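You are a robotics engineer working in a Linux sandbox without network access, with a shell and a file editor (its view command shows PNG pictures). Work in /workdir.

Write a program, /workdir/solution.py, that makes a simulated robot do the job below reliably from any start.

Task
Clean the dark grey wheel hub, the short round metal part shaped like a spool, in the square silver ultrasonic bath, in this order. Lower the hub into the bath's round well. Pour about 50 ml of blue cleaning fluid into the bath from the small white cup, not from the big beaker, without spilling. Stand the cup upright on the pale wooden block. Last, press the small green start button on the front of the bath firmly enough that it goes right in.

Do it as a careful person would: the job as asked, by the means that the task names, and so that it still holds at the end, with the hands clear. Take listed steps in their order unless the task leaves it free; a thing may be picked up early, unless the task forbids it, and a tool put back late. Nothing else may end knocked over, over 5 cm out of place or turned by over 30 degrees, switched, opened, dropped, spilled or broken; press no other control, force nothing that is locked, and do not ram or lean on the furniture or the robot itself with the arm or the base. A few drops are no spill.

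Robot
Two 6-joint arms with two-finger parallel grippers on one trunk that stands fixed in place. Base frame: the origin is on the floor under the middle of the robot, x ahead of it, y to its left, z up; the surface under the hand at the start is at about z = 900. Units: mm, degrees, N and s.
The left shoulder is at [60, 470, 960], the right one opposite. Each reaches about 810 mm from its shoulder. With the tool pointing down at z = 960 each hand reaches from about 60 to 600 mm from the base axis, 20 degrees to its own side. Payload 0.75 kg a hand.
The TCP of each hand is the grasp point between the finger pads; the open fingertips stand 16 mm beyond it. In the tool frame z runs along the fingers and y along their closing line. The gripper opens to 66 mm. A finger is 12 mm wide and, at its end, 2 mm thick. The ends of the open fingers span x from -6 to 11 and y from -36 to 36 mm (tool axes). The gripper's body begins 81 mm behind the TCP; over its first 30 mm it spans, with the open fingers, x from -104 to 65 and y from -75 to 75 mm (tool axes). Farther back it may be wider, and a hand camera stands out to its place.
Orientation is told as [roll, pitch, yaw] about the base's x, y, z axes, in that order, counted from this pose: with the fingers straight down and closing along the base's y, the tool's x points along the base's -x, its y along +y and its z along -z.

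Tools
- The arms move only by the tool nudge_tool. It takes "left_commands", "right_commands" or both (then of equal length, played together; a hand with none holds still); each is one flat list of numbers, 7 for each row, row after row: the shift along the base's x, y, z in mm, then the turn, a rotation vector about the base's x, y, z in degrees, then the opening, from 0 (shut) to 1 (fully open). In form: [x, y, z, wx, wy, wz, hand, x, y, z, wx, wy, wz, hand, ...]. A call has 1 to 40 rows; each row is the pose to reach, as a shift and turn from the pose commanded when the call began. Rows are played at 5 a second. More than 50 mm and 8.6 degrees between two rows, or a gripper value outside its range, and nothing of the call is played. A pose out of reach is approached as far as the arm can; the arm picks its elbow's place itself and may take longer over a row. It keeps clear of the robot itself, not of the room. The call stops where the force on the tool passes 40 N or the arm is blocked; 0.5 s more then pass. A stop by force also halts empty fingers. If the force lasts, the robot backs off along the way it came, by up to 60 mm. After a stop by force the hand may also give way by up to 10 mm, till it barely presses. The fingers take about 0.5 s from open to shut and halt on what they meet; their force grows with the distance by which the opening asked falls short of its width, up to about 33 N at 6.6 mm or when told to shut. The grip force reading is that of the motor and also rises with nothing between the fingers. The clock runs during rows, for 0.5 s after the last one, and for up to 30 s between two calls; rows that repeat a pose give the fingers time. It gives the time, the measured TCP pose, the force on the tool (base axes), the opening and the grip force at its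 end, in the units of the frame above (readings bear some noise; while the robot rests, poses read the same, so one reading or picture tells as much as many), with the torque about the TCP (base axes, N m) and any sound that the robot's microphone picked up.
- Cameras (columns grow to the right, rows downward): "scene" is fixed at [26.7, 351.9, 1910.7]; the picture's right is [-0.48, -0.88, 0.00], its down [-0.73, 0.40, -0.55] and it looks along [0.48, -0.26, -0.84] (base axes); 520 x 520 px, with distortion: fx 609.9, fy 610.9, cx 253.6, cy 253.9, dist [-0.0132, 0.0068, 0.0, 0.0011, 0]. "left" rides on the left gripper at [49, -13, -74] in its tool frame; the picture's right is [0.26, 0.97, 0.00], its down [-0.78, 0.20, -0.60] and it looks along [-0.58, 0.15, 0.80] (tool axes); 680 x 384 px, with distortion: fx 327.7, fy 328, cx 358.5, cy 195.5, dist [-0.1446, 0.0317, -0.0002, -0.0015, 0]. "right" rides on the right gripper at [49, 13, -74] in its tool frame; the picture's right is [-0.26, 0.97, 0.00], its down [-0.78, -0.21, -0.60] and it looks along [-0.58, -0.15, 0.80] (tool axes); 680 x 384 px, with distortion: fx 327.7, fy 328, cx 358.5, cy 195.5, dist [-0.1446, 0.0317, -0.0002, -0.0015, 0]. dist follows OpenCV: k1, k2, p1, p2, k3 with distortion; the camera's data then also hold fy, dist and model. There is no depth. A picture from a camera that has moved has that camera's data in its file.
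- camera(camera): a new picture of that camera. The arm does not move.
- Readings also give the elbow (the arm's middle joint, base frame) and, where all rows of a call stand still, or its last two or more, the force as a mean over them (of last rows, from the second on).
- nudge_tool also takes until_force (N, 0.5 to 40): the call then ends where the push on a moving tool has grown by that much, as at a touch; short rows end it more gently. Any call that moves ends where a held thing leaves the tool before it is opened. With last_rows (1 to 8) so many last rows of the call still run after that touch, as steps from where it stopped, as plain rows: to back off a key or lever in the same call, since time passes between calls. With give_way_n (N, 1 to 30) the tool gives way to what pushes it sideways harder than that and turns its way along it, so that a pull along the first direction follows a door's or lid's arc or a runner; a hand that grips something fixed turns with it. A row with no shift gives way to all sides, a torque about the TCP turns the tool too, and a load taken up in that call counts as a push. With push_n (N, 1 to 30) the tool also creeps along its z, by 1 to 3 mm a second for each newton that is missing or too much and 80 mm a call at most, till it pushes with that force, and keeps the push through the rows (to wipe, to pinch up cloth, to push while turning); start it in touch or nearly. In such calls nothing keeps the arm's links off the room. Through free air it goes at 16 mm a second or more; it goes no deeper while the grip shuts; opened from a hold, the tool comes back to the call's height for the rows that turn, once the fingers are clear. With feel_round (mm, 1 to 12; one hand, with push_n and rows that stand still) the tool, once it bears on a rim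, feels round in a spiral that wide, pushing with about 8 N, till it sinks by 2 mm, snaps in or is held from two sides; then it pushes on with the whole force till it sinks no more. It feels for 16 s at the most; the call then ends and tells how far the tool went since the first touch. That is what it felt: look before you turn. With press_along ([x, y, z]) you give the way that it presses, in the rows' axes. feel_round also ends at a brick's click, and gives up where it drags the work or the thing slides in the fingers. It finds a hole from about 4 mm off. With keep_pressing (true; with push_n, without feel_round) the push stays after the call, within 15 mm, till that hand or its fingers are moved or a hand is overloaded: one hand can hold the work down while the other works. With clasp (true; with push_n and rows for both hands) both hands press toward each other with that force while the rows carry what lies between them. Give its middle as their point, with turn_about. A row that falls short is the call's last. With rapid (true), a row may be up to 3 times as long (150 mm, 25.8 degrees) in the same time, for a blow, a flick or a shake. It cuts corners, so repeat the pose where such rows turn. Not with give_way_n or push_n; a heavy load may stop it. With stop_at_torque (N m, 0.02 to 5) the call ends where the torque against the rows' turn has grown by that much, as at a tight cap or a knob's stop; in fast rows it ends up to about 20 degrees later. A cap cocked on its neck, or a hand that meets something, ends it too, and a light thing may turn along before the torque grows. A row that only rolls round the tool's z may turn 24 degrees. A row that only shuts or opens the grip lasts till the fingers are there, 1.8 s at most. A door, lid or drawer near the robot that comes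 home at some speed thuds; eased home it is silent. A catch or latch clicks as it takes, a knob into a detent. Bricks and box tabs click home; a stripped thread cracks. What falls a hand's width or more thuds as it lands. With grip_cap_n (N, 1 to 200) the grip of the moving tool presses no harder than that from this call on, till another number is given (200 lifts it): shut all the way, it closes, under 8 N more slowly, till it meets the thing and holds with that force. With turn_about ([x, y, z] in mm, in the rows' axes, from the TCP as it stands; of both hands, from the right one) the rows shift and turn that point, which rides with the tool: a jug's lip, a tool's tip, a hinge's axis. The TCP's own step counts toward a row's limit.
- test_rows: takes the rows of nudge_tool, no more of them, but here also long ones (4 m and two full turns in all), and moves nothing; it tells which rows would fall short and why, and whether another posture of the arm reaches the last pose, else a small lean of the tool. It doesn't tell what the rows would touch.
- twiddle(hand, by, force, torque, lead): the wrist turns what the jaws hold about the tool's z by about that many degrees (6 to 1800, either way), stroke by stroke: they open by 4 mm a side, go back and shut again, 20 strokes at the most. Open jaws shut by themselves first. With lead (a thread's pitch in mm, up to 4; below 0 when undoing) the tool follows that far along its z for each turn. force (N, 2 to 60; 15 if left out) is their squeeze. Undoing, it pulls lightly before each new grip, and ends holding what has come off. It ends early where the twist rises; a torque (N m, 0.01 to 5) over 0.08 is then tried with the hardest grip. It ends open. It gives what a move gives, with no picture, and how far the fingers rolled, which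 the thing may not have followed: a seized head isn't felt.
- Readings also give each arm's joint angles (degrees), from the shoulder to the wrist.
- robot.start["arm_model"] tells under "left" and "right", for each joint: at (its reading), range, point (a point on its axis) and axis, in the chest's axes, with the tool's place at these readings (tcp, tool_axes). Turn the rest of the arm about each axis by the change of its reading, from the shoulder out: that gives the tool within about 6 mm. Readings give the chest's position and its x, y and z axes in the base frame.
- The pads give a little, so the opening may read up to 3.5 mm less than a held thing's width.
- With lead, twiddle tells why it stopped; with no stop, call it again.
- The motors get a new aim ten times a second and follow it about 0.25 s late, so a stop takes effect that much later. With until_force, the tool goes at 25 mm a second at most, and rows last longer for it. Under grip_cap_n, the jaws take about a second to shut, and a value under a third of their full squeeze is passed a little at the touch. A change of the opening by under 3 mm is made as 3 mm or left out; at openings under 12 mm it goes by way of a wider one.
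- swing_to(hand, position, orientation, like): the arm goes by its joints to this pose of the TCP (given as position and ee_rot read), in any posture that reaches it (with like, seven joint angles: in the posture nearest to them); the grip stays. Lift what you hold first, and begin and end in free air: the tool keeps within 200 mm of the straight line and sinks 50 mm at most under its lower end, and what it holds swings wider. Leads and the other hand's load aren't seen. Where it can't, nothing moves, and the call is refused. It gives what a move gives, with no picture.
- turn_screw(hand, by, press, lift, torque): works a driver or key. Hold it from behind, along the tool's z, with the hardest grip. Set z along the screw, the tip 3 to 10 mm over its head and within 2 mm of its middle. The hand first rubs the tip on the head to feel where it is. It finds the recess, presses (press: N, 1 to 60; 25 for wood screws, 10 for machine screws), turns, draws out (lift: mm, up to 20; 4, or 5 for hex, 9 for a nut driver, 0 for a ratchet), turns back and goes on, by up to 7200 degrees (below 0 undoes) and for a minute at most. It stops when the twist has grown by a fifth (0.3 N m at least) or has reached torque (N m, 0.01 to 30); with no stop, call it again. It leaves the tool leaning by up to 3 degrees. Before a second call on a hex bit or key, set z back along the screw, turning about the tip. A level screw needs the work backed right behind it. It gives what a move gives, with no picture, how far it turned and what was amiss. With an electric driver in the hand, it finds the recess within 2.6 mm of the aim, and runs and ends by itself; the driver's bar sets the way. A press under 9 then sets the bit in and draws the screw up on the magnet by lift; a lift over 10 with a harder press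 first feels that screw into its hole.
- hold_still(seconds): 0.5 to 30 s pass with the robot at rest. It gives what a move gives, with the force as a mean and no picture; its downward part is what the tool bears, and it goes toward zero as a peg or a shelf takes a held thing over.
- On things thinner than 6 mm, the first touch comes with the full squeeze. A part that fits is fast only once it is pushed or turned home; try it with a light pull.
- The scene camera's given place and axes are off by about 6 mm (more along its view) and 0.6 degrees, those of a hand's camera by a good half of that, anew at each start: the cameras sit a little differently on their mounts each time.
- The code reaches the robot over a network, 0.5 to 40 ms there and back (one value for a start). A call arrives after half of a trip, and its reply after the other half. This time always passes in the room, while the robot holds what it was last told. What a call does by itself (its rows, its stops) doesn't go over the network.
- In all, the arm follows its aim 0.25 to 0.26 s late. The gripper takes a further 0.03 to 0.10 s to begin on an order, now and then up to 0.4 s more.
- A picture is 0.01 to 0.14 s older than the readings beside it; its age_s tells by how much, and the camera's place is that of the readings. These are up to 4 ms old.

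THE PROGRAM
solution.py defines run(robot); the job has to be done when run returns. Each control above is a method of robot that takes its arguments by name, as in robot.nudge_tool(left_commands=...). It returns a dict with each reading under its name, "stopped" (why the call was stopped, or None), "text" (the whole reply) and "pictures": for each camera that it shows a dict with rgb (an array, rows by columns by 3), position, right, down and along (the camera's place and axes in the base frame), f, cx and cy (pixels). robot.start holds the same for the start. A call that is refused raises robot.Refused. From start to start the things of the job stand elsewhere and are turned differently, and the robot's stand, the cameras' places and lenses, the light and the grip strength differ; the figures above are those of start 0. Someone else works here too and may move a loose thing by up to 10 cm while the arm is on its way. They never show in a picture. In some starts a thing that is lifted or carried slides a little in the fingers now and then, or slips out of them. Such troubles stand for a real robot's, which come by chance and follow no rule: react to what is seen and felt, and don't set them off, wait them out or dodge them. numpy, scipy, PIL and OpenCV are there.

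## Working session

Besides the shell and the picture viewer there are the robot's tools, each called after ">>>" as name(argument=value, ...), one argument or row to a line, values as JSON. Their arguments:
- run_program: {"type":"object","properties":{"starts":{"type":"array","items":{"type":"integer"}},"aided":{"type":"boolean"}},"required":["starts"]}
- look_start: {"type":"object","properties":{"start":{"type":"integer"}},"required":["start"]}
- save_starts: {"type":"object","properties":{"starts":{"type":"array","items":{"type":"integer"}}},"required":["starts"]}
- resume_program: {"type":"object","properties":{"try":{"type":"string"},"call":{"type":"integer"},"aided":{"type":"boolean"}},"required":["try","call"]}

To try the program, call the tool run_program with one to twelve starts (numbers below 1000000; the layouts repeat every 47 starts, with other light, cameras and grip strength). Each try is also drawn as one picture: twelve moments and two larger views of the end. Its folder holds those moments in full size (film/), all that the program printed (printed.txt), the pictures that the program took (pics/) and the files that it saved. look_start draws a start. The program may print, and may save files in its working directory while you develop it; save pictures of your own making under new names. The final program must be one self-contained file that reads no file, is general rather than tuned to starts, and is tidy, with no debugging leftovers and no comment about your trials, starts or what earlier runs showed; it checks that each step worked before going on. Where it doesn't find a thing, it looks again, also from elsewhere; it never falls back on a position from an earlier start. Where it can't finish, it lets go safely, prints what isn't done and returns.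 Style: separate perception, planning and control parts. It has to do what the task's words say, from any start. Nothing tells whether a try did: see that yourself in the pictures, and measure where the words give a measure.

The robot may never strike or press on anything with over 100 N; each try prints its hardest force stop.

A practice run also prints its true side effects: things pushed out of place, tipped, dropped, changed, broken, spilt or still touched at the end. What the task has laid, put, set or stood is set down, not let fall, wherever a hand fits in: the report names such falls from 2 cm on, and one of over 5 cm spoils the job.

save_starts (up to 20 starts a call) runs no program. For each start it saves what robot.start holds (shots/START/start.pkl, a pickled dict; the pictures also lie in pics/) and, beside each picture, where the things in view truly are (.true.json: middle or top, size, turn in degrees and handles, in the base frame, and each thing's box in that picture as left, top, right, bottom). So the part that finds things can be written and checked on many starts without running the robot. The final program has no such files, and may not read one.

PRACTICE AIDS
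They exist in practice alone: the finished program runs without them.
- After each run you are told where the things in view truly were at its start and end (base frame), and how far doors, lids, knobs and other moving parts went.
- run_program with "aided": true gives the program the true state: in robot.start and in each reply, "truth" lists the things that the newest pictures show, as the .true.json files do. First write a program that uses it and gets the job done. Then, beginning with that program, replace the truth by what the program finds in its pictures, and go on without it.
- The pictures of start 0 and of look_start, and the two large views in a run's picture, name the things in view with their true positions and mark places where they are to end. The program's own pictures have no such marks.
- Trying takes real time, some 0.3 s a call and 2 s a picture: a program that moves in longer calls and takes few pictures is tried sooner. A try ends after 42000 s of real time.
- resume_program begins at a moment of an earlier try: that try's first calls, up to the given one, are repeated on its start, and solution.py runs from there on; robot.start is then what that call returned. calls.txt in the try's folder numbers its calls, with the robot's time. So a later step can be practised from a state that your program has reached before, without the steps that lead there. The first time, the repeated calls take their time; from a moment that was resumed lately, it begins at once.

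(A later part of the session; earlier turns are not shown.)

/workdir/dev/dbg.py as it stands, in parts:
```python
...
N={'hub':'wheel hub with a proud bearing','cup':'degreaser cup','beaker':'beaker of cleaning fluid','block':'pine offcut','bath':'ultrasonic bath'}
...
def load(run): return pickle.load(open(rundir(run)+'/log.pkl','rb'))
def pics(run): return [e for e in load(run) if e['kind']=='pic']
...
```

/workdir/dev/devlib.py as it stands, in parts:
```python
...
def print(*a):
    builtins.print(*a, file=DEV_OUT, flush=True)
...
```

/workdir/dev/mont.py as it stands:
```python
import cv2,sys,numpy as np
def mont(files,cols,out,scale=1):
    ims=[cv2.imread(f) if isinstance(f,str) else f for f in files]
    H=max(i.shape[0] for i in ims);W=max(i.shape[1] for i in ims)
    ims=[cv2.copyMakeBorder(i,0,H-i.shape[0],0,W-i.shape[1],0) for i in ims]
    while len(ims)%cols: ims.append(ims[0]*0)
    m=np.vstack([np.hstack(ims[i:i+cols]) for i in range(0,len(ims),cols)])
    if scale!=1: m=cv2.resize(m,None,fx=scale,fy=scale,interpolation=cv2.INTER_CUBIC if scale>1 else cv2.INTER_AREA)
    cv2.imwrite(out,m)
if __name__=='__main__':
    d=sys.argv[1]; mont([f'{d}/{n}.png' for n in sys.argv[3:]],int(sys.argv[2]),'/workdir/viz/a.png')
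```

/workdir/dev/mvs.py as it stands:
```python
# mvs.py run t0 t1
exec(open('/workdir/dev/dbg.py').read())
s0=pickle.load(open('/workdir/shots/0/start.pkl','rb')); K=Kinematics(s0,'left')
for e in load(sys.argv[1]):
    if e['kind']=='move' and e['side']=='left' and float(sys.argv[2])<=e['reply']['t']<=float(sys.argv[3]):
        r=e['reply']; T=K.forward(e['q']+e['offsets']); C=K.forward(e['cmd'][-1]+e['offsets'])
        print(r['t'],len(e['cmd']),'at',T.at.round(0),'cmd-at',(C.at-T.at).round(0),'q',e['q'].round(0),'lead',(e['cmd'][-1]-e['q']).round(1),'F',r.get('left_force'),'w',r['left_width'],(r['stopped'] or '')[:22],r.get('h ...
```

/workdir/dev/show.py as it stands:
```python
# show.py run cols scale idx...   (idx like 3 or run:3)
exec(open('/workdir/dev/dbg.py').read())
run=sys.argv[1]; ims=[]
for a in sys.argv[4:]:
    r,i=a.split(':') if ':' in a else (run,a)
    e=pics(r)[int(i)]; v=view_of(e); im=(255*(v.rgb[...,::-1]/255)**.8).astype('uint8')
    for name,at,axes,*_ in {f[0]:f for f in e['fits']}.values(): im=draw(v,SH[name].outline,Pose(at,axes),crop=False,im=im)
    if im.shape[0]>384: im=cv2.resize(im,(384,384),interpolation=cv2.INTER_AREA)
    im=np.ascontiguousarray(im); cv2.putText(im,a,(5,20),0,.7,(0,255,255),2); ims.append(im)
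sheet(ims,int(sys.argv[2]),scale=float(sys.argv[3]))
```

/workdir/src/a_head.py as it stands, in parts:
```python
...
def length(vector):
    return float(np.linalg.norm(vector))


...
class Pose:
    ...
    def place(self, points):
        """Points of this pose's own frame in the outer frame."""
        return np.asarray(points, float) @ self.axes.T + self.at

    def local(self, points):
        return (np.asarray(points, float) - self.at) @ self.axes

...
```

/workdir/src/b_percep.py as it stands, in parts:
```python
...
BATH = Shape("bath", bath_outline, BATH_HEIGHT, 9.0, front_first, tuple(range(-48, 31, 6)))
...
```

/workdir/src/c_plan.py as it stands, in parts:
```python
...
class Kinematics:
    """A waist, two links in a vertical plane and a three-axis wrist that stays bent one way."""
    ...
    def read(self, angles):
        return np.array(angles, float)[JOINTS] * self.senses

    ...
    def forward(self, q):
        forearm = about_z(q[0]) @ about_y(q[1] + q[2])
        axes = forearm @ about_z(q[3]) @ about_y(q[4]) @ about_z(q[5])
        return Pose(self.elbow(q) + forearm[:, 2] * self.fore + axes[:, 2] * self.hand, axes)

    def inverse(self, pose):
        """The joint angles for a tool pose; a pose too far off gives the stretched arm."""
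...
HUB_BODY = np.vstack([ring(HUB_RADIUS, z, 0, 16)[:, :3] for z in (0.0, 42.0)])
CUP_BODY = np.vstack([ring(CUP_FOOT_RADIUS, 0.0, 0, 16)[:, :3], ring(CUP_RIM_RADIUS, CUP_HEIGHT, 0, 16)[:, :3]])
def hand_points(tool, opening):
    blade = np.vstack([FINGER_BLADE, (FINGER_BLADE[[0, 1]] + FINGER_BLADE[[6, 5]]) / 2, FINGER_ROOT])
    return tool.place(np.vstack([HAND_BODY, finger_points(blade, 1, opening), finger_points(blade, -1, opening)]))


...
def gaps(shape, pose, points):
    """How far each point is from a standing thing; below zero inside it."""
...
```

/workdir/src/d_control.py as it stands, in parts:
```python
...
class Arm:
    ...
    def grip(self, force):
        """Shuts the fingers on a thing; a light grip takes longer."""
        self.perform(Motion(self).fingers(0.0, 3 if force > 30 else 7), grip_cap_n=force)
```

View /workdir/viz/a.png

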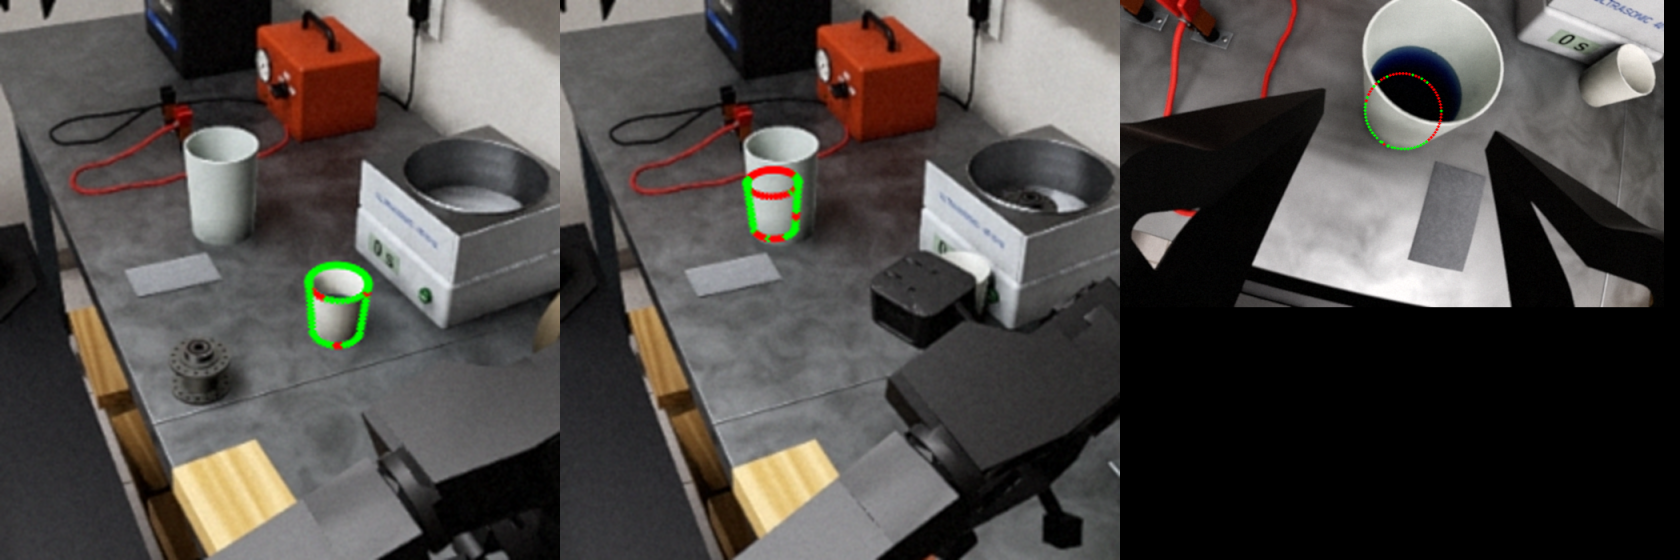

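```bash
cd /workdir && cat > dev/fits.py <<'EOF'
import re,glob,sys,collections,numpy as np
D=collections.defaultdict(list)
for f in sorted(sum([glob.glob('/workdir/runs/%03d_*/out.txt'%int(r)) for r in sys.argv[1:]],[])):
    for l in open(f):
        m=re.match(r' p(\d+) (\w+) (\w+) (\w*) at \[(.*?)\] lean (\S+) sup (\S+) view (\S+) true .* err \[(.*)\]',l)
        if m and m[4]!='held':
            e=np.array(m[9].split(),float); D[m[2],m[3],m[4]].append((float(m[7]),np.hypot(*e[:2])<(60 if m[4]=='note' else 38),float(m[6]),float(m[8]),f.split('/')[-2][1:].replace('_start','.')+':'+m[1]))
for k,v in sorted(D.items()):
    g=sorted(x for x in v if x[1]); b=sorted((x for x in v if not x[1]),reverse=True)
    print(k,len(g),'maxlean %.1f'%max([x[2] for x in g]+[0]),'\n   right:',[(x[0],x[2],x[4]) for x in g[:6]],'\n   wrong:',[(x[0],x[2],x[3],x[4]) for x in b[:5]])
EOF
python3 dev/fits.py 18 20 21 22 23 24; cat dev/t_scene.py | head -30
```

```text
('left', 'bath', '') 184 maxlean 7.0 
   right: [(0.46, 5.2, '23.15:19'), (0.52, 0.7, '21.9:3'), (0.55, 2.2, '22.14:24'), (0.58, 0.7, '24.36:21'), (0.58, 0.8, '22.22:22'), (0.6, 0.3, '24.24:21')] 
   wrong: [(0.94, 3.2, 0.86, '22.16:1')]
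('left', 'beaker', '') 20 maxlean 1.6 
   right: [(0.72, 1.2, '23.0:2'), (0.76, 0.7, '24.27:2'), (0.76, 1.1, '24.23:2'), (0.78, 0.4, '24.30:2'), (0.78, 0.7, '23.22:8'), (0.78, 0.8, '24.20:2')] 
   wrong: [(0.35, 3.3, 1.0, '23.22:2'), (0.33, 2.2, 1.0, '23.22:4'), (0.29, 5.3, 1.0, '24.28:3'), (0.29, 5.2, 0.98, '23.7:4'), (0.24, 5.6, 1.0, '23.7:2')]
('left', 'beaker', 'sweep') 6 maxlean 0.9 
   right: [(0.68, 0.5, '23.7:6'), (0.78, 0.9, '23.22:6'), (0.81, 0.7, '24.28:5'), (0.84, 0.9, '23.7:5'), (0.85, 0.8, '23.22:5'), (0.94, 0.8, '24.28:4')] 
   wrong: [(0.36, 2.9, 0.73, '23.22:7'), (0.06, 0.3, 1.0, '24.28:6'), (0.04, 3.4, 1.0, '23.7:7')]
('left', 'block', '') 48 maxlean 8.6 
   right: [(0.7, 8.6, '24.19:17'), (0.77, 8.3, '23.0:17'), (0.82, 0.7, '24.36:19'), (0.84, 0.7, '22.22:15'), (0.84, 0.7, '23.22:23'), (0.84, 0.9, '23.2:23')] 
   wrong: []
('left', 'block', 'sweep') 1 maxlean 0.3 
   right: [(0.88, 0.3, '22.14:21')] 
   wrong: [(0.01, 0.1, 0.87, '22.14:19'), (0.0, 0.2, 1.0, '22.14:20')]
('left', 'cup', '') 257 maxlean 10.1 
   right: [(0.0, 0.4, '22.14:6'), (0.49, 2.1, '18.0:20'), (0.5, 1.3, '24.13:30'), (0.51, 1.5, '18.7:27'), (0.53, 1.5, '23.2:30'), (0.53, 1.6, '22.14:28')] 
   wrong: [(0.45, 6.5, 1.0, '24.24:25'), (0.44, 7.4, 1.0, '24.24:23'), (0.33, 0.3, 0.33, '24.27:7'), (0.28, 1.7, 0.9, '24.24:32'), (0.23, 1.0, 0.8, '24.24:30')]
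('left', 'cup', 'sweep') 2 maxlean 2.8 
   right: [(0.93, 1.5, '24.24:35'), (0.94, 2.8, '24.24:34')] 
   wrong: [(0.42, 2.2, 1.0, '24.24:33')]
('left', 'hub', '') 245 maxlean 3.3 
   right: [(0.72, 2.3, '24.36:6'), (0.73, 2.4, '22.9:5'), (0.75, 1.8, '22.17:5'), (0.76, 0.2, '24.24:11'), (0.76, 0.7, '18.5:5'), (0.77, 0.2, '22.14:8')] 
   wrong: [(0.37, 3.3, 0.66, '21.13:7'), (0.37, 1.5, 0.98, '21.4:15'), (0.35, 2.6, 0.97, '21.4:45'), (0.33, 3.5, 1.0, '21.4:19'), (0.32, 3.0, 0.63, '24.20:8')]
('left', 'hub', 'sweep') 0 maxlean 0.0 
   right: [] 
   wrong: [(0.39, 1.7, 1.0, '21.4:38'), (0.39, 0.8, 1.0, '21.4:28'), (0.39, 0.8, 1.0, '21.4:18'), (0.38, 0.7, 1.0, '21.4:48'), (0.36, 0.9, 1.0, '21.4:17')]
('right', 'bath', 'check') 93 maxlean 1.8 
   right: [(0.48, 0.2, '23.34:28'), (0.51, 0.1, '23.34:13'), (0.51, 0.2, '22.9:38'), (0.53, 0.1, '21.9:25'), (0.55, 0.1, '22.9:23'), (0.55, 0.3, '24.24:46')] 
   wrong: []
('right', 'bath', 'note') 99 maxlean 6.1 
   right: [(0.51, 2.1, '21.9:16'), (0.51, 2.7, '22.9:29'), (0.54, 2.5, '24.24:29'), (0.55, 2.5, '22.9:4'), (0.58, 0.9, '22.22:4'), (0.58, 2.6, '24.24:22')] 
   wrong: [(0.52, 1.0, 0.52, '22.9:13'), (0.5, 2.1, 0.96, '23.34:5'), (0.49, 2.1, 0.96, '23.34:19'), (0.24, 2.4, 0.75, '21.9:4')]
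('right', 'bath', 'search') 2 maxlean 1.2 
   right: [(0.59, 0.1, '24.24:16'), (0.72, 1.2, '21.8:18')] 
   wrong: []
('right', 'block', 'check') 86 maxlean 0.6 
   right: [(0.63, 0.0, '23.2:39'), (0.63, 0.6, '24.19:33'), (0.64, 0.1, '24.28:38'), (0.64, 0.2, '23.0:33'), (0.66, 0.2, '24.13:44'), (0.68, 0.1, '24.23:37')] 
   wrong: []
('right', 'block', 'note') 48 maxlean 6.2 
   right: [(0.8, 0.9, '22.22:16'), (0.8, 1.0, '23.22:24'), (0.8, 3.0, '22.17:17'), (0.81, 0.9, '22.22:21'), (0.82, 0.9, '22.22:26'), (0.83, 1.4, '23.2:24')] 
   wrong: []
('right', 'block', 'search') 12 maxlean 0.7 
   right: [(0.4, 0.1, '24.19:33'), (0.6, 0.5, '18.0:30'), (0.62, 0.0, '23.2:39'), (0.63, 0.1, '24.28:38'), (0.65, 0.7, '23.0:33'), (0.66, 0.1, '24.13:44')] 
   wrong: []
('right', 'cup', 'stands') 40 maxlean 1.8 
   right: [(0.29, 0.3, '18.1:31'), (0.42, 0.7, '21.9:33'), (0.74, 0.7, '22.9:43'), (0.81, 1.0, '23.22:40'), (0.81, 1.1, '22.17:33'), (0.81, 1.8, '22.14:39')] 
   wrong: []
('scene', 'bath', '') 41 maxlean 0.2 
   right: [(0.57, 0.0, '22.22:0'), (0.57, 0.0, '23.22:0'), (0.64, 0.1, '24.21:0'), (0.68, 0.1, '18.4:0'), (0.68, 0.1, '21.4:0'), (0.68, 0.1, '22.4:0')] 
   wrong: [(0.55, 0.1, 1.0, '23.2:0')]
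('scene', 'beaker', '') 37 maxlean 0.1 
   right: [(0.57, 0.0, '21.13:0'), (0.58, 0.0, '24.13:0'), (0.62, 0.0, '22.15:0'), (0.62, 0.0, '23.15:0'), (0.66, 0.0, '18.0:0'), (0.66, 0.0, '23.0:0')] 
   wrong: [(0.53, 0.0, 1.0, '23.7:0'), (0.53, 0.0, 1.0, '18.7:0'), (0.52, 0.0, 1.0, '23.7:3'), (0.5, 0.0, 1.0, '23.22:0'), (0.5, 0.0, 1.0, '22.22:0')]
('scene', 'block', '') 42 maxlean 0.1 
   right: [(0.14, 0.0, '22.14:18'), (0.25, 0.0, '22.14:0'), (0.52, 0.0, '24.24:0'), (0.59, 0.1, '24.21:0'), (0.66, 0.1, '18.4:0'), (0.66, 0.1, '21.4:0')] 
   wrong: [(0.8, 0.1, 1.0, '23.2:0')]
('scene', 'cup', '') 43 maxlean 0.0 
   right: [(0.63, 0.0, '24.28:0'), (0.78, 0.0, '22.16:0'), (0.8, 0.0, '24.21:0'), (0.8, 0.0, '24.30:0'), (0.81, 0.0, '22.17:0'), (0.82, 0.0, '22.22:0')] 
   wrong: [(0.9, 0.0, 1.0, '23.2:0'), (0.6, 0.0, 1.0, '24.24:8'), (0.53, 0.0, 1.0, '24.24:31'), (0.52, 0.0, 1.0, '24.24:24')]
('scene', 'hub', '') 45 maxlean 0.0 
   right: [(0.64, 0.0, '23.2:0'), (0.64, 0.0, '24.24:0'), (0.66, 0.0, '21.13:0'), (0.66, 0.0, '24.13:0'), (0.67, 0.0, '22.16:0'), (0.67, 0.0, '22.9:0')] 
   wrong: [(0.43, 0.0, 1.0, '21.4:34'), (0.41, 0.0, 1.0, '21.4:44'), (0.41, 0.0, 1.0, '21.4:24'), (0.4, 0.0, 1.0, '21.4:14')]
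import sys,json,pickle,time
exec(open('/workdir/src/a_head.py').read()+open('/workdir/src/b_percep.py').read())
np.set_printoptions(linewidth=200,suppress=True)
N={'hub':'wheel hub with a proud bearing','cup':'degreaser cup','beaker':'beaker of cleaning fluid','block':'pine offcut','bath':'ultrasonic bath'}
reg={'hub':((180,-120),(560,420)),'cup':((180,-150),(640,420)),'beaker':((250,130),(640,620)),'block':((180,-330),(640,220)),'bath':((470,-60),(820,420))}
for i in map(int,sys.argv[1:]):
    s0=pickle.load(open(f'/workdir/shots/{i}/start.pkl','rb')); v=View(s0['pictures']['scene'])
    T={t['name']:t for c in('scene','left') for t in json.load(open(f'/workdir/shots/{i}/pics/000_{c}.true.json'))['things']}
    o=f'{i:2d}'; t0=time.time()
    for sh in (HUB,CUP,BEAKER,BLOCK,BATH):
        s=search(v,sh,*reg[sh.name],[BENCH_Z],SCENE_SPREAD); t=T[N[sh.name]]; e=s.pose.at[:2]-t['centre'][:2]
        y='' if len(sh.yaws)==1 else ' y%3d'%((bearing_of(s.pose.axes[:,0])-t['yaw']-(90 if sh is BATH else 0)+90)%180-90)
        o+=' | %s %4d %4d%s %.2f%s'%(sh.name[:3],e[0],e[1],y,s.support,'*' if length(e)>30 else ' ')
    print(o,'%.1fs'%(time.time()-t0))
```

```bash
cd /workdir && sed -n '1,100p' runs/024_start27/out.txt | grep -v offsets | cut -c1-150 | sed -n '6,70p'
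```

```text
 p1 left bath  at [689.8 171.  894.8] lean 0.8 sup 0.93 view 0.95 true [688.0, 165.0, 970.0] err [ 2.  6. -5.]
 p2 left beaker  at [472.  382.3 900.6] lean 0.7 sup 0.76 view 1.00 true [468.0, 380.0, 965.0] err [4. 2. 1.]
 p4 left bath  at [693.3 158.8 900.5] lean 0.6 sup 0.88 view 0.62 true [688.0, 165.0, 970.0] err [ 5. -6.  1.]
 p5 right bath note at [701.2 150.2 892.8] lean 5.0 sup 0.87 view 0.86 true [688.0, 165.0, 970.0] err [ 13. -15.  -7.]
 p6 left hub  at [307.4 110.  898. ] lean 0.3 sup 0.81 view 1.00 true [306.0, 112.0, 922.0] err [ 1. -2. -2.]
 p7 left cup  at [463.5 192.6 883. ] lean 0.3 sup 0.33 view 0.33 true [503.0, 204.0, 935.0] err [-39. -11. -17.]
 p8 scene cup  at [501.5 204.1 900.2] lean 0.0 sup 0.84 view 1.00 true [503.0, 204.0, 935.0] err [-1.  0.  0.]
 p8 scene beaker  at [467.3 380.4 900.1] lean 0.0 sup 0.82 view 1.00 true [468.0, 380.0, 965.0] err [-1.  0.  0.]
 p9 left hub  at [306.7 110.  900. ] lean 0.4 sup 0.82 view 1.00 true [306.0, 112.0, 922.0] err [ 1. -2.  0.]
 p10 left hub  at [305.7 108.5 900.9] lean 0.3 sup 0.86 view 0.79 true [306.0, 112.0, 922.0] err [-0. -3.  1.]
 p11 left hub  at [305.5 110.3 899.7] lean 0.3 sup 0.80 view 0.80 true [306.0, 112.0, 922.0] err [-0. -2. -0.]
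 p12 left hub  at [306.6 109.7 900. ] lean 0.3 sup 0.84 view 0.86 true [306.0, 112.0, 922.0] err [ 1. -2. -0.]
  off [-0.5 -0.6  0.8] pinch 7.560975609756097
 p13 left hub  at [307.6 109.1 899.8] lean 0.2 sup 0.86 view 0.86 true [307.0, 111.0, 922.0] err [ 1. -2. -0.]
  off [-0.9  0.3  0.9] pinch 7.073170731707316
 p14 left hub  at [307.  108.7 900.2] lean 0.1 sup 0.87 view 0.87 true [307.0, 111.0, 922.0] err [ 0. -2.  0.]
  off [0. 1. 1.] pinch 7.804878048780488
width 31.2 21.2
 p15 left hub held at [308.  109.6 926.3] lean 0.4 sup 0.82 view 0.82 true [308.0, 112.0, 948.0] err [ 0. -2.  0.]
     grip [-1.8  4.6 63.6] tilt 40.6 width 31.2 t 53.9 pinch 8.048780487804878
  low way [array([504.,  71., 989.])]
  !! 56.4 {'stopped': 'stopped in row 6 (left hand): the held thing left the tool; the commanded pose is now the measured one'}
Setback: stopped in row 6 (left hand): the held thing left the tool; the commanded pose is now the measured one
SETBACK 57.1 stopped in row 6 (left hand): the held thing left the tool; the commanded pose is now the measured one
 p16 left hub  at [749.2 132.9 991. ] lean 3.1 sup 0.28 view 1.00 true [352.0, 79.0, 922.0] err [397.  54.  91.]
 p17 left hub  at [688.  127.1 954.5] lean 0.9 sup 0.32 view 1.00 true [352.0, 79.0, 922.0] err [336.  48.  55.]
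 p18 left bath  at [691.5 161.3 899.3] lean 0.2 sup 0.92 view 0.62 true [688.0, 165.0, 970.0] err [ 4. -4. -1.]
 p19 right bath note at [701.3 150.1 892.8] lean 5.0 sup 0.85 view 0.87 true [688.0, 165.0, 970.0] err [ 13. -15.  -7.]
 p20 scene hub  at [349.3  79.6 900. ] lean 0.0 sup 0.69 view 1.00 true [352.0, 79.0, 922.0] err [-3.  1. -0.]
 p21 left hub  at [352.8  77.5 898.4] lean 0.2 sup 0.80 view 1.00 true [352.0, 79.0, 922.0] err [ 1. -1. -2.]
 p22 left cup  at [503.6 202.4 901.2] lean 0.7 sup 0.90 view 0.51 true [503.0, 204.0, 935.0] err [ 1. -2.  1.]
  fluid 71.39171106655043
 p23 left hub  at [349.4  74.9 900.1] lean 0.9 sup 0.81 view 0.78 true [352.0, 79.0, 922.0] err [-3. -4.  0.]
 p24 left hub  at [352.3  76.7 900.1] lean 0.6 sup 0.83 view 0.81 true [352.0, 79.0, 922.0] err [ 0. -2.  0.]
 p25 left hub  at [351.6  76.4 900.1] lean 0.3 sup 0.87 view 0.86 true [352.0, 79.0, 922.0] err [-0. -3.  0.]
  off [0.5 2.1 1.1] pinch 8.048780487804878
width 30.4 21.7
 p26 left hub held at [353.4  79.2 923.6] lean 0.8 sup 0.80 view 0.80 true [355.0, 82.0, 946.0] err [-2. -3.  1.]
     grip [-0.6  4.1 63.8] tilt 40.5 width 29.2 t 96.8 pinch 8.536585365853659
  low way [array([503.,  46., 986.])]
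 p27 left hub held at [505.2  42.2 925.4] lean 0.4 sup 0.78 view 0.80 true [505.0, 45.0, 948.0] err [ 0. -3.  0.]
     grip [-0.6  4.1 63.8] tilt 40.5 width 29.2 t 99.6 pinch 8.536585365853659
 p28 left hub held at [ 635.2  190.9 1073.7] lean 2.4 sup 0.74 view 0.79 true [634.0, 195.0, 1096.0] err [ 1. -4.  3.]
     grip [-0.6  4.3 63.7] tilt 40.7 width 29.2 t 104.0 pinch 8.536585365853659
 p29 right bath check at [690.4 162.  899. ] lean 0.1 sup 0.86 view 0.86 true [688.0, 165.0, 970.0] err [ 2. -3. -1.]
  lower 10.0 [2.3 0.7 0.1] 109.4
 p30 left hub held at [661.6 145.  973.5] lean 0.9 sup 0.67 view 0.80 true [660.0, 146.0, 996.0] err [ 2. -1. -0.]
     grip [-0.7  4.8 63.6] tilt 42.1 width 29.2 t 109.4 pinch 8.536585365853659
 p31 left hub  at [663.3 145.8 973.3] lean 0.3 sup 0.86 view 1.00 true [662.0, 147.0, 996.0] err [ 1. -1. -1.]
 p32 left block  at [330.8 -52.  898.2] lean 0.6 sup 0.95 view 1.00 true [330.0, -53.0, 917.0] err [ 1.  1. -2.]
 p33 right block note at [328.4 -45.  913.3] lean 4.6 sup 0.90 view 1.00 true [330.0, -53.0, 917.0] err [-2.  8. 13.]
 p34 left bath  at [697.  161.2 900.4] lean 0.5 sup 0.75 view 0.81 true [696.0, 164.0, 970.0] err [ 1. -3.  0.]
 p35 right bath note at [710.  149.2 891.9] lean 4.9 sup 0.88 view 0.88 true [696.0, 164.0, 970.0] err [ 14. -15.  -8.]
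 p36 left cup  at [505.8 200.8 903.6] lean 0.9 sup 0.95 view 1.00 true [503.0, 204.0, 935.0] err [ 3. -3.  4.]
  fluid 72.60355886421382
 p37 left cup  at [502.9 202.3 900.2] lean 0.4 sup 0.97 view 1.00 true [503.0, 204.0, 935.0] err [-0. -2.  0.]
  fluid 76.96247243337962
 p38 left cup  at [503.3 202.  899.9] lean 0.0 sup 0.97 view 0.83 true [503.0, 204.0, 935.0] err [ 0. -2. -0.]
  fluid 71.8140426789379
  off [ 1.1  0.2 -0.5]
 p39 left cup  at [503.4 202.7 899.4] lean 0.2 sup 0.98 view 0.68 true [503.0, 204.0, 935.0] err [ 0. -1. -1.]
  fluid 71.8140426789379
  off [ 0.4  0.2 -0.9]
 p40 left cup  at [503.3 201.8 900.2] lean 0.4 sup 0.97 view 0.46 true [503.0, 204.0, 935.0] err [ 0. -2.  0.]
  fluid 73.1435395106155
```

```bash
cd /workdir && cat > dev/track.py <<'EOF'
# track.py runs... : true moves of things that the robot does not carry
exec(open('/workdir/dev/dbg.py').read())
for run in sys.argv[1:]:
  for d in sorted(glob.glob('/workdir/runs/%03d_start%s'%(int(run.split('.')[0]),run.split('.')[1] if '.' in run else '*'))):
    last={}; o=[]
    for k,e in enumerate(pics(d)):
        for t in e['truth'] or []:
            if t['name'] in (N['hub'],N['cup']): continue
            c=np.array(t['centre'][:2]); 
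            if t['name'] in last and length(c-last[t['name']][0])>1.5: o.append('%s p%d-%d t%.0f-%.0f %s'%(t['name'][-9:],last[t['name']][1],k,last[t['name']][2],e['t'],(c-last[t['name']][0])))
            last[t['name']]=(c,k,e['t'])
    print(d.split('/')[-1],'; '.join(o))
EOF
python3 dev/track.py 23 24; python3 dev/show.py 23.34 3 0.8 5 22.9:13 23.15:19 24.19:17 23.0:17 23.7:2
```

```text
023_start0 b bearing p10-11 t32-35 [-2.  0.]; b bearing p11-12 t35-39 [212. 127.]; b bearing p12-13 t39-42 [107.  25.]; b bearing p14-15 t14-48 [78. 12.]
023_start15 b bearing p10-11 t30-33 [-2. -1.]; b bearing p11-12 t33-38 [277.  67.]; b bearing p12-13 t38-41 [125.   6.]; b bearing p14-15 t14-45 [51. 23.]
023_start2 b bearing p7-8 t20-23 [-45. -46.]; b bearing p16-17 t46-48 [-1.  2.]; b bearing p17-18 t48-52 [205.  46.]; b bearing p18-19 t52-55 [168.  58.]; b bearing p20-21 t13-60 [52. 16.]
023_start22 b bearing p17-18 t62-65 [114. 164.]; b bearing p18-19 t65-68 [ 203. -153.]; b bearing p20-21 t38-72 [25. 28.]; b bearing p21-22 t72-79 [-2. -4.]
023_start26 b bearing p11-12 t34-38 [ 81. 126.]; b bearing p12-13 t38-42 [199.  -2.]; b bearing p14-15 t14-48 [63.  5.]
023_start34 b bearing p11-12 t34-39 [361. 162.]; b bearing p13-14 t14-43 [ 46. -34.]; b bearing p14-15 t43-51 [ 1. -2.]
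023_start6 b bearing p10-11 t32-34 [3. 2.]; b bearing p11-12 t34-38 [204. -11.]; b bearing p12-13 t38-42 [152. -47.]; b bearing p14-15 t15-51 [13. 20.]
023_start7 b bearing p17-18 t53-56 [159.  21.]; b bearing p18-19 t56-59 [175.  -5.]; b bearing p20-21 t35-63 [-14. -34.]; b bearing p21-22 t63-70 [2. 2.]
024_start13 b bearing p8-9 t25-32 [46. 89.]; b bearing p16-17 t50-53 [0. 2.]; b bearing p17-18 t53-56 [115.  20.]; b bearing p18-19 t56-60 [169. -51.]; b bearing p20-21 t14-65 [-15. -36.]; b bearing p21-22 t65-74 [1. 2.]
024_start19 b bearing p10-11 t32-35 [0. 2.]; b bearing p11-12 t35-38 [178. -46.]; b bearing p12-13 t38-42 [161. -81.]; b bearing p14-15 t15-46 [-17. -33.]
024_start20 b bearing p7-8 t20-23 [ -5. -59.]; b bearing p16-17 t45-49 [212.  88.]; b bearing p17-18 t49-52 [150. 112.]; b bearing p19-20 t12-56 [34. 33.]
024_start21 b bearing p10-11 t28-31 [-1. -2.]; b bearing p11-12 t31-34 [147.  55.]; b bearing p12-13 t34-38 [172. -91.]; b bearing p14-15 t14-42 [ -8. -37.]
024_start23 b bearing p11-12 t32-35 [114.  56.]; b bearing p12-13 t35-40 [249. -48.]; b bearing p14-15 t14-45 [24. 24.]
024_start24 onic bath p13-14 t53-56 [ 5. -2.]; rt button p13-14 t53-56 [ 7. -4.]; b bearing p13-14 t53-56 [209.  69.]; b bearing p14-15 t56-59 [152.  35.]; b bearing p16-17 t14-64 [  7. -43.]; b bearing p17-18 t64-73 [ 0. -3.]; ing fluid p25-30 t97-124 [4. 7.]
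024_start27 b bearing p15-16 t54-64 [ 45. -33.]; b bearing p25-26 t94-97 [3. 2.]; b bearing p26-27 t97-100 [150. -36.]; b bearing p27-28 t100-104 [128. 150.]; b bearing p29-30 t14-109 [ 27. -49.]; onic bath p30-31 t109-119 [ 8. -1.]; rt button p30-31 t109-119 [7. 1.]; b bearing p30-31 t109-119 [2. 1.]; bath cord p30-31 t109-119 [ 5. -1.]; onic bath p46-47 t158-167 [17. -1.]; rt button p46-47 t158-167 [17. -1.]; b bearing p46-47 t158-167 [17.  1.]; bath cord p46-49 t158-14 [7. 0.]
024_start28 b bearing p15-16 t52-54 [-3.  2.]; b bearing p16-17 t54-58 [185. -21.]; b bearing p17-18 t58-62 [161. 107.]; b bearing p19-20 t34-66 [ 28. -60.]
024_start30 b bearing p10-11 t31-34 [-2. -4.]; b bearing p11-12 t34-37 [181.  42.]; b bearing p12-13 t37-44 [120. -21.]; b bearing p14-15 t15-49 [54. 15.]
024_start35 b bearing p10-11 t30-33 [-1.  4.]; b bearing p11-12 t33-36 [82. 80.]; b bearing p12-13 t36-41 [321. -11.]; b bearing p14-15 t14-46 [54. 17.]
024_start36 b bearing p12-13 t35-38 [-3.  0.]; b bearing p13-14 t38-40 [140.  44.]; b bearing p14-15 t40-44 [154. -29.]; b bearing p16-17 t14-48 [19. 27.]
024_start53 b bearing p10-11 t31-34 [2. 2.]; b bearing p11-12 t34-38 [207. -12.]; b bearing p12-13 t38-44 [152. -46.]; b bearing p14-15 t14-48 [-13. -32.]
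```

View /workdir/viz/a.png

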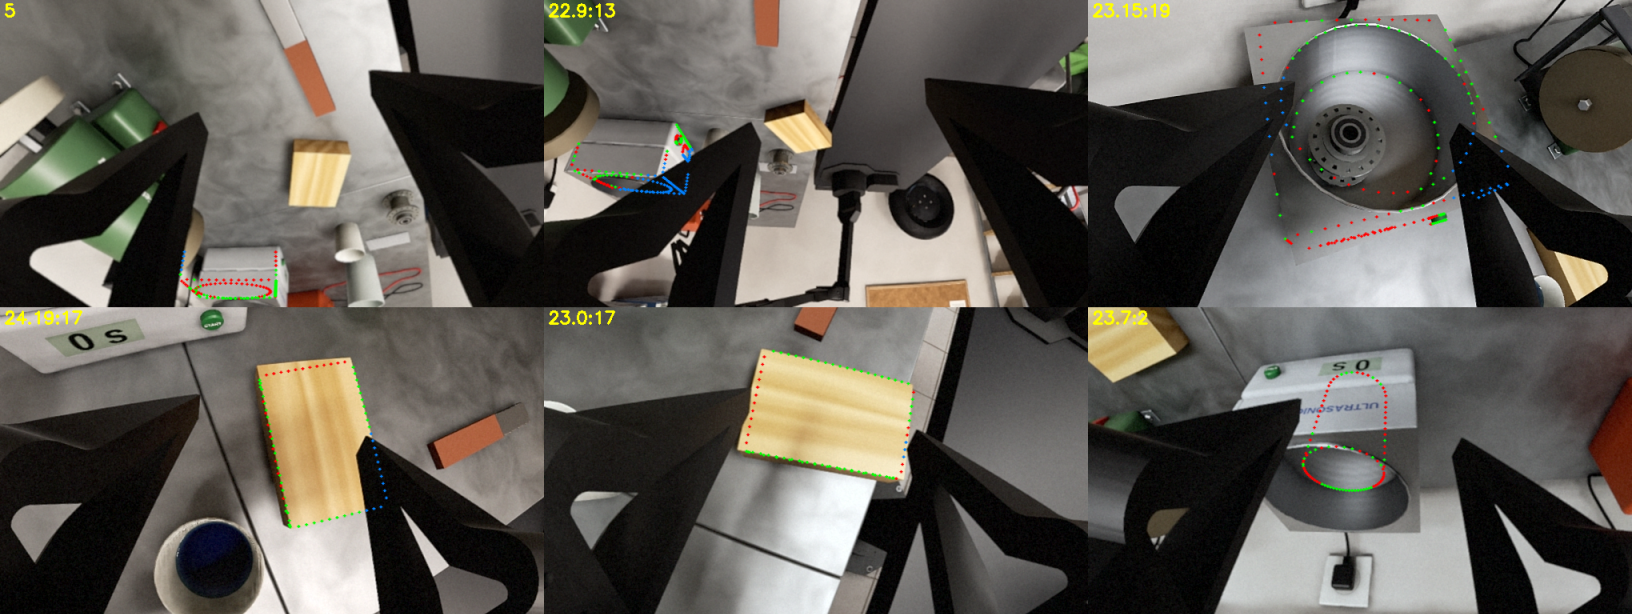

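```bash
cd /workdir && sed -i "s/in (N\['hub'\],N\['cup'\])/in (N['hub'],N['cup']) or t['name'][-4:] in ('ring','tton','cord')/" dev/track.py; python3 dev/mvs.py 24.27 104 120; python3 dev/mvs.py 24.27 153 168; cat > dev/gap.py <<'EOF'
# gap.py run t0 t1 : least gaps of hand/cup to the bath along commanded rows
exec(open('/workdir/dev/dbg.py').read())
s0=pickle.load(open('/workdir/shots/0/start.pkl','rb')); K=Kinematics(s0,'left'); bath=None; grip=None
for e in load(sys.argv[1]):
    if e['kind']=='pic':
        for f in e['fits']:
            if f[0]=='bath' and e['camera']=='left': bath=Pose(f[1],f[2])
            if f[5]=='held': grip=(f[0],Pose(f[1],f[2]).inverse()@Pose(*e['tool']))
    if e['kind']=='move' and e['side']=='left' and float(sys.argv[2])<=e['reply']['t']<=float(sys.argv[3]):
        print(e['reply']['t'],'sag',e['sag'].round(1))
        for c in list(e['cmd'])+[e['q']+e['sag']]:
            T=K.forward(c-e['sag']+e['offsets']); h=hand_points(T,e['reply']['left_width']); g=gaps(BATH,bath,h); b=(T@grip[1].inverse()).place(CUP_BODY if grip[0]=='cup' else HUB_BODY)
            print('  ',c.round(1),bath.local(T.at).round(0),'hand gap %.0f'%g.min(),T.local(h[g.argmin()]).round(0),'load gap %.0f'%gaps(BATH,bath,b).min())
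EOF
python3 dev/gap.py 24.27 111 116; python3 dev/gap.py 24.27 159 164
```

```text
104.0 17 at [ 629.  194. 1137.] cmd-at [1. 0. 9.] q [-25.  34.  36.  -1.  68.   2.] lead [ 0.1  0.1 -1.6 -0.2  0.3  0.3] F [4.9, -1.7, 4.3] w 29.2  
108.1 12 at [ 653.  149. 1052.] cmd-at [-0. -1. 11.] q [-28.  43.  36.   0.  60.  -1.] lead [-0.1 -0.6 -0.5  0.  -0.2  0. ] F [5.1, -2.5, 4.5] w 29.2  
109.4 4 at [ 657.  147. 1037.] cmd-at [-2. -2. -0.] q [-28.  43.  38.   0.  57.  -0.] lead [-0.3 -0.2  0.5  0.2 -0.4 -0.6] F [8.7, -5.0, 13.2] w 29.2  
111.7 3 at [ 659.  148. 1039.] cmd-at [-2. -1. 22.] q [-28.  43.  38.   0.  57.  -0.] lead [-0.1 -1.7 -0.2 -0.1 -0.4  0.1] F [-13.8, 8.1, -7.5] w 44.1  
114.8 13 at [ 634.  193. 1136.] cmd-at [-7.  5. 37.] q [-25.  34.  35.  -2.  67.   3.] lead [ 0.2 -2.7 -0.9 -0.2 -0.   0.2] F [0.1, -0.5, -9.3] w 44.1  
118.6 16 at [ 587.  171. 1140.] cmd-at [-7.  4. 28.] q [-37.  20.  64.  31.  49. 141.] lead [-0.2 -2.6  0.2  0.6 -0.5 -0.2] F [19.6, -14.8, 7.3] w 65.9  
154.1 36 at [ 672.  147. 1098.] cmd-at [ 0.  1. 15.] q [-33.  45.  28.  22.  59. 150.] lead [-0.   0.1 -2.4  0.3  0.6 -0. ] F [-20.4, 13.2, -6.1] w 58.5  
158.2 16 at [ 699.  129. 1090.] cmd-at [-0.  3. 14.] q [-26.  49.  26. -11.  47. 150.] lead [ 0.3 -1.5  1.  -0.6 -1.2  0.5] F [-29.1, 12.0, -8.7] w 58.5  
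166.6 39 at [ 324.  -54. 1007.] cmd-at [0. 1. 4.] q [-69.  21.  84.  32.  37. 132.] lead [ 0.1 -0.6  0.6  0.6 -0.7 -0.4] F [0.5, -2.6, 6.2] w 56.2  
111.7 sag [ 0.1 -1.7 -0.4 -0.1 -0.7  0.1]
   [-28.3  41.4  37.9   0.4  56.3  -0.2] [-34. -16. 137.] hand gap 6 [ 66.  22. -71.] load gap 16
   [-28.3  41.4  37.9   0.4  56.3  -0.2] [-34. -16. 137.] hand gap 6 [ 66.  22. -71.] load gap 16
   [-28.3  41.4  37.9   0.4  56.3  -0.2] [-34. -16. 137.] hand gap 6 [ 66.  22. -71.] load gap 16
   [-28.1  41.4  37.7   0.4  56.   -0.2] [-32. -15. 140.] hand gap 6 [ 66.  22. -71.] load gap 19
114.8 sag [ 0.1 -1.7 -0.4 -0.1 -0.7  0.1]
   [-28.5  40.3  35.8   0.6  57.8  -0.6] [-36. -17. 163.] hand gap 19 [ 15. -32. -10.] load gap 14
   [-28.5  40.   34.3   0.4  59.4  -0.7] [-39. -17. 174.] hand gap 28 [  8. -25.  16.] load gap 13
   [-27.3  38.8  34.7  -0.3  58.3   0.5] [-34.  -5. 188.] hand gap 44 [ 15. -32. -10.] load gap 24
   [-26.3  37.5  34.7  -1.1  57.9   1.6] [-32.   4. 204.] hand gap 61 [ 15. -32.  -9.] load gap 29
   [-25.6  36.1  34.7  -1.6  59.3   2.4] [-35.  13. 217.] hand gap 71 [  9. -25.  16.] load gap 25
   [-25.4  34.9  34.7  -1.7  61.4   2.6] [-42.  18. 226.] hand gap 76 [  8. -25.  16.] load gap 23
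   [-25.2  34.   34.7  -1.8  62.9   2.7] [-47.  22. 232.] hand gap 79 [  9. -25.  16.] load gap 25
   [-25.2  34.   34.7  -1.8  62.9   2.7] [-47.  22. 232.] hand gap 79 [  9. -25.  16.] load gap 25
   [-25.2  34.   34.7  -1.8  62.9   2.7] [-47.  22. 232.] hand gap 79 [  9. -25.  16.] load gap 25
   [-25.1  33.5  36.1  -1.9  63.1   2.7] [-50.  24. 226.] hand gap 73 [  9. -25.  16.] load gap 20
   [-24.9  32.3  34.7  -2.   65.5   2.9] [-57.  29. 245.] hand gap 88 [ 8. 25. 16.] load gap 38
   [-24.8  31.6  34.4  -2.   67.1   2.9] [-62.  32. 251.] hand gap 93 [ 8. 25. 16.] load gap 44
   [-24.8  31.6  34.4  -2.   67.1   2.9] [-62.  32. 251.] hand gap 93 [ 8. 25. 16.] load gap 44
   [-24.9  32.6  34.9  -1.9  66.4   2.8] [-58.  30. 237.] hand gap 80 [ 9. 25. 16.] load gap 30
```

```bash
cd /workdir && python3 dev/gap.py 24.27 158 167 | cut -c1-130 | head -48; grep -A8 "p4[4-7] " runs/024_start27/out.txt | grep -v offsets | cut -c1-150 | head -14; python3 dev/show.py 24.27 3 0.8 30 43 46 44 47 29
```

```text
158.2 sag [-0.2 -1.8 -0.6  0.4 -0.1 -0.3]
   [-32.9  43.2  26.5  22.1  59.5 149.9] [-27. -12. 204.] hand gap 52 [-80. -22. -78.] load gap 50
   [-32.9  43.2  26.5  22.1  59.5 149.9] [-27. -12. 204.] hand gap 52 [-80. -22. -78.] load gap 50
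   [-32.9  43.2  26.5  22.1  59.5 149.9] [-27. -12. 204.] hand gap 52 [-80. -22. -78.] load gap 50
   [-32.5  44.6  26.9  20.4  58.4 149.6] [-22. -15. 186.] hand gap 36 [-80. -22. -78.] load gap 40
   [-31.9  44.7  26.9  18.3  57.6 149.4] [-20. -16. 185.] hand gap 34 [-80. -22. -78.] load gap 40
   [-31.3  44.8  26.9  15.8  56.5 149.2] [-18. -18. 184.] hand gap 31 [-80. -22. -78.] load gap 39
   [-30.6  45.   26.9  12.7  55.3 149. ] [-15. -19. 183.] hand gap 28 [-80. -22. -78.] load gap 38
   [-29.7  45.2  27.1   9.1  53.9 148.9] [-12. -21. 181.] hand gap 24 [-80. -22. -78.] load gap 36
   [-28.8  45.5  27.2   5.2  52.4 149.1] [ -8. -22. 180.] hand gap 21 [-80. -22. -78.] load gap 35
   [-28.   45.8  27.3   1.3  50.9 149.3] [ -5. -24. 179.] hand gap 18 [-80. -22. -78.] load gap 34
   [-27.2  46.2  27.4  -2.3  49.5 149.6] [ -2. -26. 178.] hand gap 16 [-80. -22. -78.] load gap 33
   [-26.6  46.5  27.4  -5.4  48.4 149.9] [  0. -27. 178.] hand gap 14 [-80. -22. -78.] load gap 31
   [-26.1  46.8  27.4  -7.9  47.5 150.2] [  2. -28. 177.] hand gap 13 [-80. -22. -78.] load gap 29
   [-25.8  47.   27.4  -9.9  46.8 150.5] [  4. -29. 177.] hand gap 12 [-80. -22. -78.] load gap 28
   [-25.4  47.2  27.5 -11.7  46.2 150.8] [  5. -29. 177.] hand gap 11 [-32. -75. -78.] load gap 27
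   [-25.4  47.2  27.5 -11.7  46.2 150.8] [  5. -29. 177.] hand gap 11 [-32. -75. -78.] load gap 27
   [-25.9  46.9  25.9 -10.7  47.3 150. ] [  2. -32. 190.] hand gap 23 [-32. -75. -78.] load gap 36
166.6 sag [ 0.1 -1.8 -0.6 -0.4 -0.4  0.2]
   [-25.6  46.9  25.9 -11.5  47.  150.5] [  1. -32. 189.] hand gap 24 [-32. -75. -78.] load gap 36
   [-25.6  46.9  25.9 -11.5  47.  146.8] [  1. -32. 189.] hand gap 22 [-32. -75. -78.] load gap 36
   [-25.6  46.9  25.9 -11.5  47.  141.3] [  1. -32. 189.] hand gap 20 [-32. -75. -78.] load gap 36
   [-25.6  46.9  25.9 -11.5  47.  133.4] [  1. -32. 189.] hand gap 18 [-32. -75. -78.] load gap 36
   [-25.6  46.9  25.9 -11.5  47.  123.8] [  1. -32. 189.] hand gap 17 [-32. -75. -78.] load gap 35
   [-25.6  46.9  25.9 -11.5  47.  114.1] [  1. -32. 189.] hand gap 19 [-32. -75. -78.] load gap 35
   [-25.6  46.9  25.9 -11.5  47.  106.2] [  1. -32. 189.] hand gap 22 [-32. -75. -78.] load gap 35
   [-25.6  46.9  25.9 -11.5  47.  100.8] [  1. -32. 189.] hand gap 22 [ 26. -75. -78.] load gap 34
   [-25.6  46.9  25.9 -11.5  47.   97.1] [  1. -32. 189.] hand gap 21 [ 26. -75. -78.] load gap 34
   [-25.6  46.9  25.9 -11.5  47.   97.1] [  1. -32. 189.] hand gap 21 [ 26. -75. -78.] load gap 34
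   [-25.6  46.9  25.9 -11.5  47.   97.1] [  1. -32. 189.] hand gap 21 [ 26. -75. -78.] load gap 34
   [-25.6  46.9  25.9 -11.5  47.   97.1] [  1. -32. 189.] hand gap 21 [ 26. -75. -78.] load gap 34
   [-25.6  43.7  25.8 -11.   49.4  97.7] [-11. -27. 223.] hand gap 52 [ 24. -62. -38.] load gap 61
   [-25.6  41.4  25.8 -10.7  51.6  98.2] [-21. -23. 244.] hand gap 68 [ 25. -62. -38.] load gap 78
   [-25.6  41.4  25.8 -10.7  51.6  98.2] [-21. -23. 244.] hand gap 68 [ 25. -62. -38.] load gap 78
   [-25.6  41.4  25.8 -10.7  51.6  98.2] [-21. -23. 244.] hand gap 68 [ 25. -62. -38.] load gap 78
   [-25.6  42.6  30.4 -11.6  47.2 100.3] [-11. -27. 206.] hand gap 39 [ 29. -62. -48.] load gap 48
   [-25.6  42.6  34.6 -12.4  43.1 102.5] [ -6. -29. 185.] hand gap 18 [-26. -62. -52.] load gap 36
   [-25.6  42.6  34.6 -12.4  43.1 102.5] [ -6. -29. 185.] hand gap 18 [-26. -62. -52.] load gap 36
   [-25.6  42.6  34.6 -12.4  43.1 102.5] [ -6. -29. 185.] hand gap 18 [-26. -62. -52.] load gap 36
   [-25.6  39.7  34.1 -11.9  45.1 103. ] [-16. -24. 219.] hand gap 47 [ 24. -62. -38.] load gap 58
   [-25.6  38.   34.1 -11.6  46.8 103.6] [-24. -21. 235.] hand gap 60 [ 25. -62. -38.] load gap 70
   [-25.6  38.   34.1 -11.6  46.8 103.6] [-24. -21. 235.] hand gap 60 [ 25. -62. -38.] load gap 70
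   [-25.6  38.   34.1 -11.6  46.8 103.6] [-24. -21. 235.] hand gap 60 [ 25. -62. -38.] load gap 70
   [-25.6  39.2  37.1 -12.3  44.  105.2] [-17. -24. 204.] hand gap 36 [ 25. -62. -38.] load gap 48
   [-25.3  35.6  44.7 -13.7  38.9 111.4] [-22. -19. 202.] hand gap 30 [-26. -62. -52.] load gap 47
   [-25.2  25.9  60.5 -16.1  33.1 130.8] [-53.  -4. 206.] hand gap 34 [-26. -62. -52.] load gap 36
   [-25.   18.   72.3 -18.4  29.4 150. ] [-85.  11. 209.] hand gap 41 [ -2. -28.  16.] load gap 30
   [-24.9  14.   77.8 -19.5  28.  160.3] [-102.   19.  211.] hand gap 44 [ -2. -28.  16.] load gap 33
 p44 right bath check at [699.6 160.6 901.2] lean 0.1 sup 0.84 view 0.82 true [696.0, 164.0, 970.0] err [ 4. -3.  1.]
 p45 right block check at [330.4 -53.9 899.6] lean 0.2 sup 0.90 view 1.00 true [330.0, -53.0, 917.0] err [ 0. -1. -0.]
 p46 left cup held at [ 705.2  113.5 1069.1] lean 34.6 sup 0.87 view 0.46 true [704.0, 137.0, 1096.0] err [  1. -23.  27.]
     grip [-6.   0.4 26.6] tilt 45.5 width 58.5 t 158.2 pinch 0.0
  cup lean 34.6 ('true', 36)
POUR t 158.2 V 73.3 last 71.6
 p47 left cup held at [322.6 -55.  985.2] lean 4.2 sup 0.74 view 0.43 true [322.0, -51.0, 1022.0] err [ 1. -4.  2.]
     grip [-0.9  1.  22.1] tilt 48.9 width 56.2 t 166.6 pinch 0.0
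  fluid 22.1 cup lean 4.2 ('true', 5)
LEFT 22.1 poured 51.2 t 166.6
 p48 right block check at [330.4 -53.6 899.4] lean 0.2 sup 0.86 view 0.87 true [330.0, -53.0, 917.0] err [ 0. -1. -1.]
  lower 10.0 [ 3.   0.  -1.1] 168.8
 p49 right cup stands at [330.4 -51.7 935.8] lean 1.6 sup 0.86 view 0.94 true [331.0, -49.0, 969.0] err [-1. -3.  2.]
 p50 left bath  at [718.5 160.4 898.9] lean 1.3 sup 0.97 view 0.79 true [713.0, 163.0, 970.0] err [ 5. -3. -1.]
```

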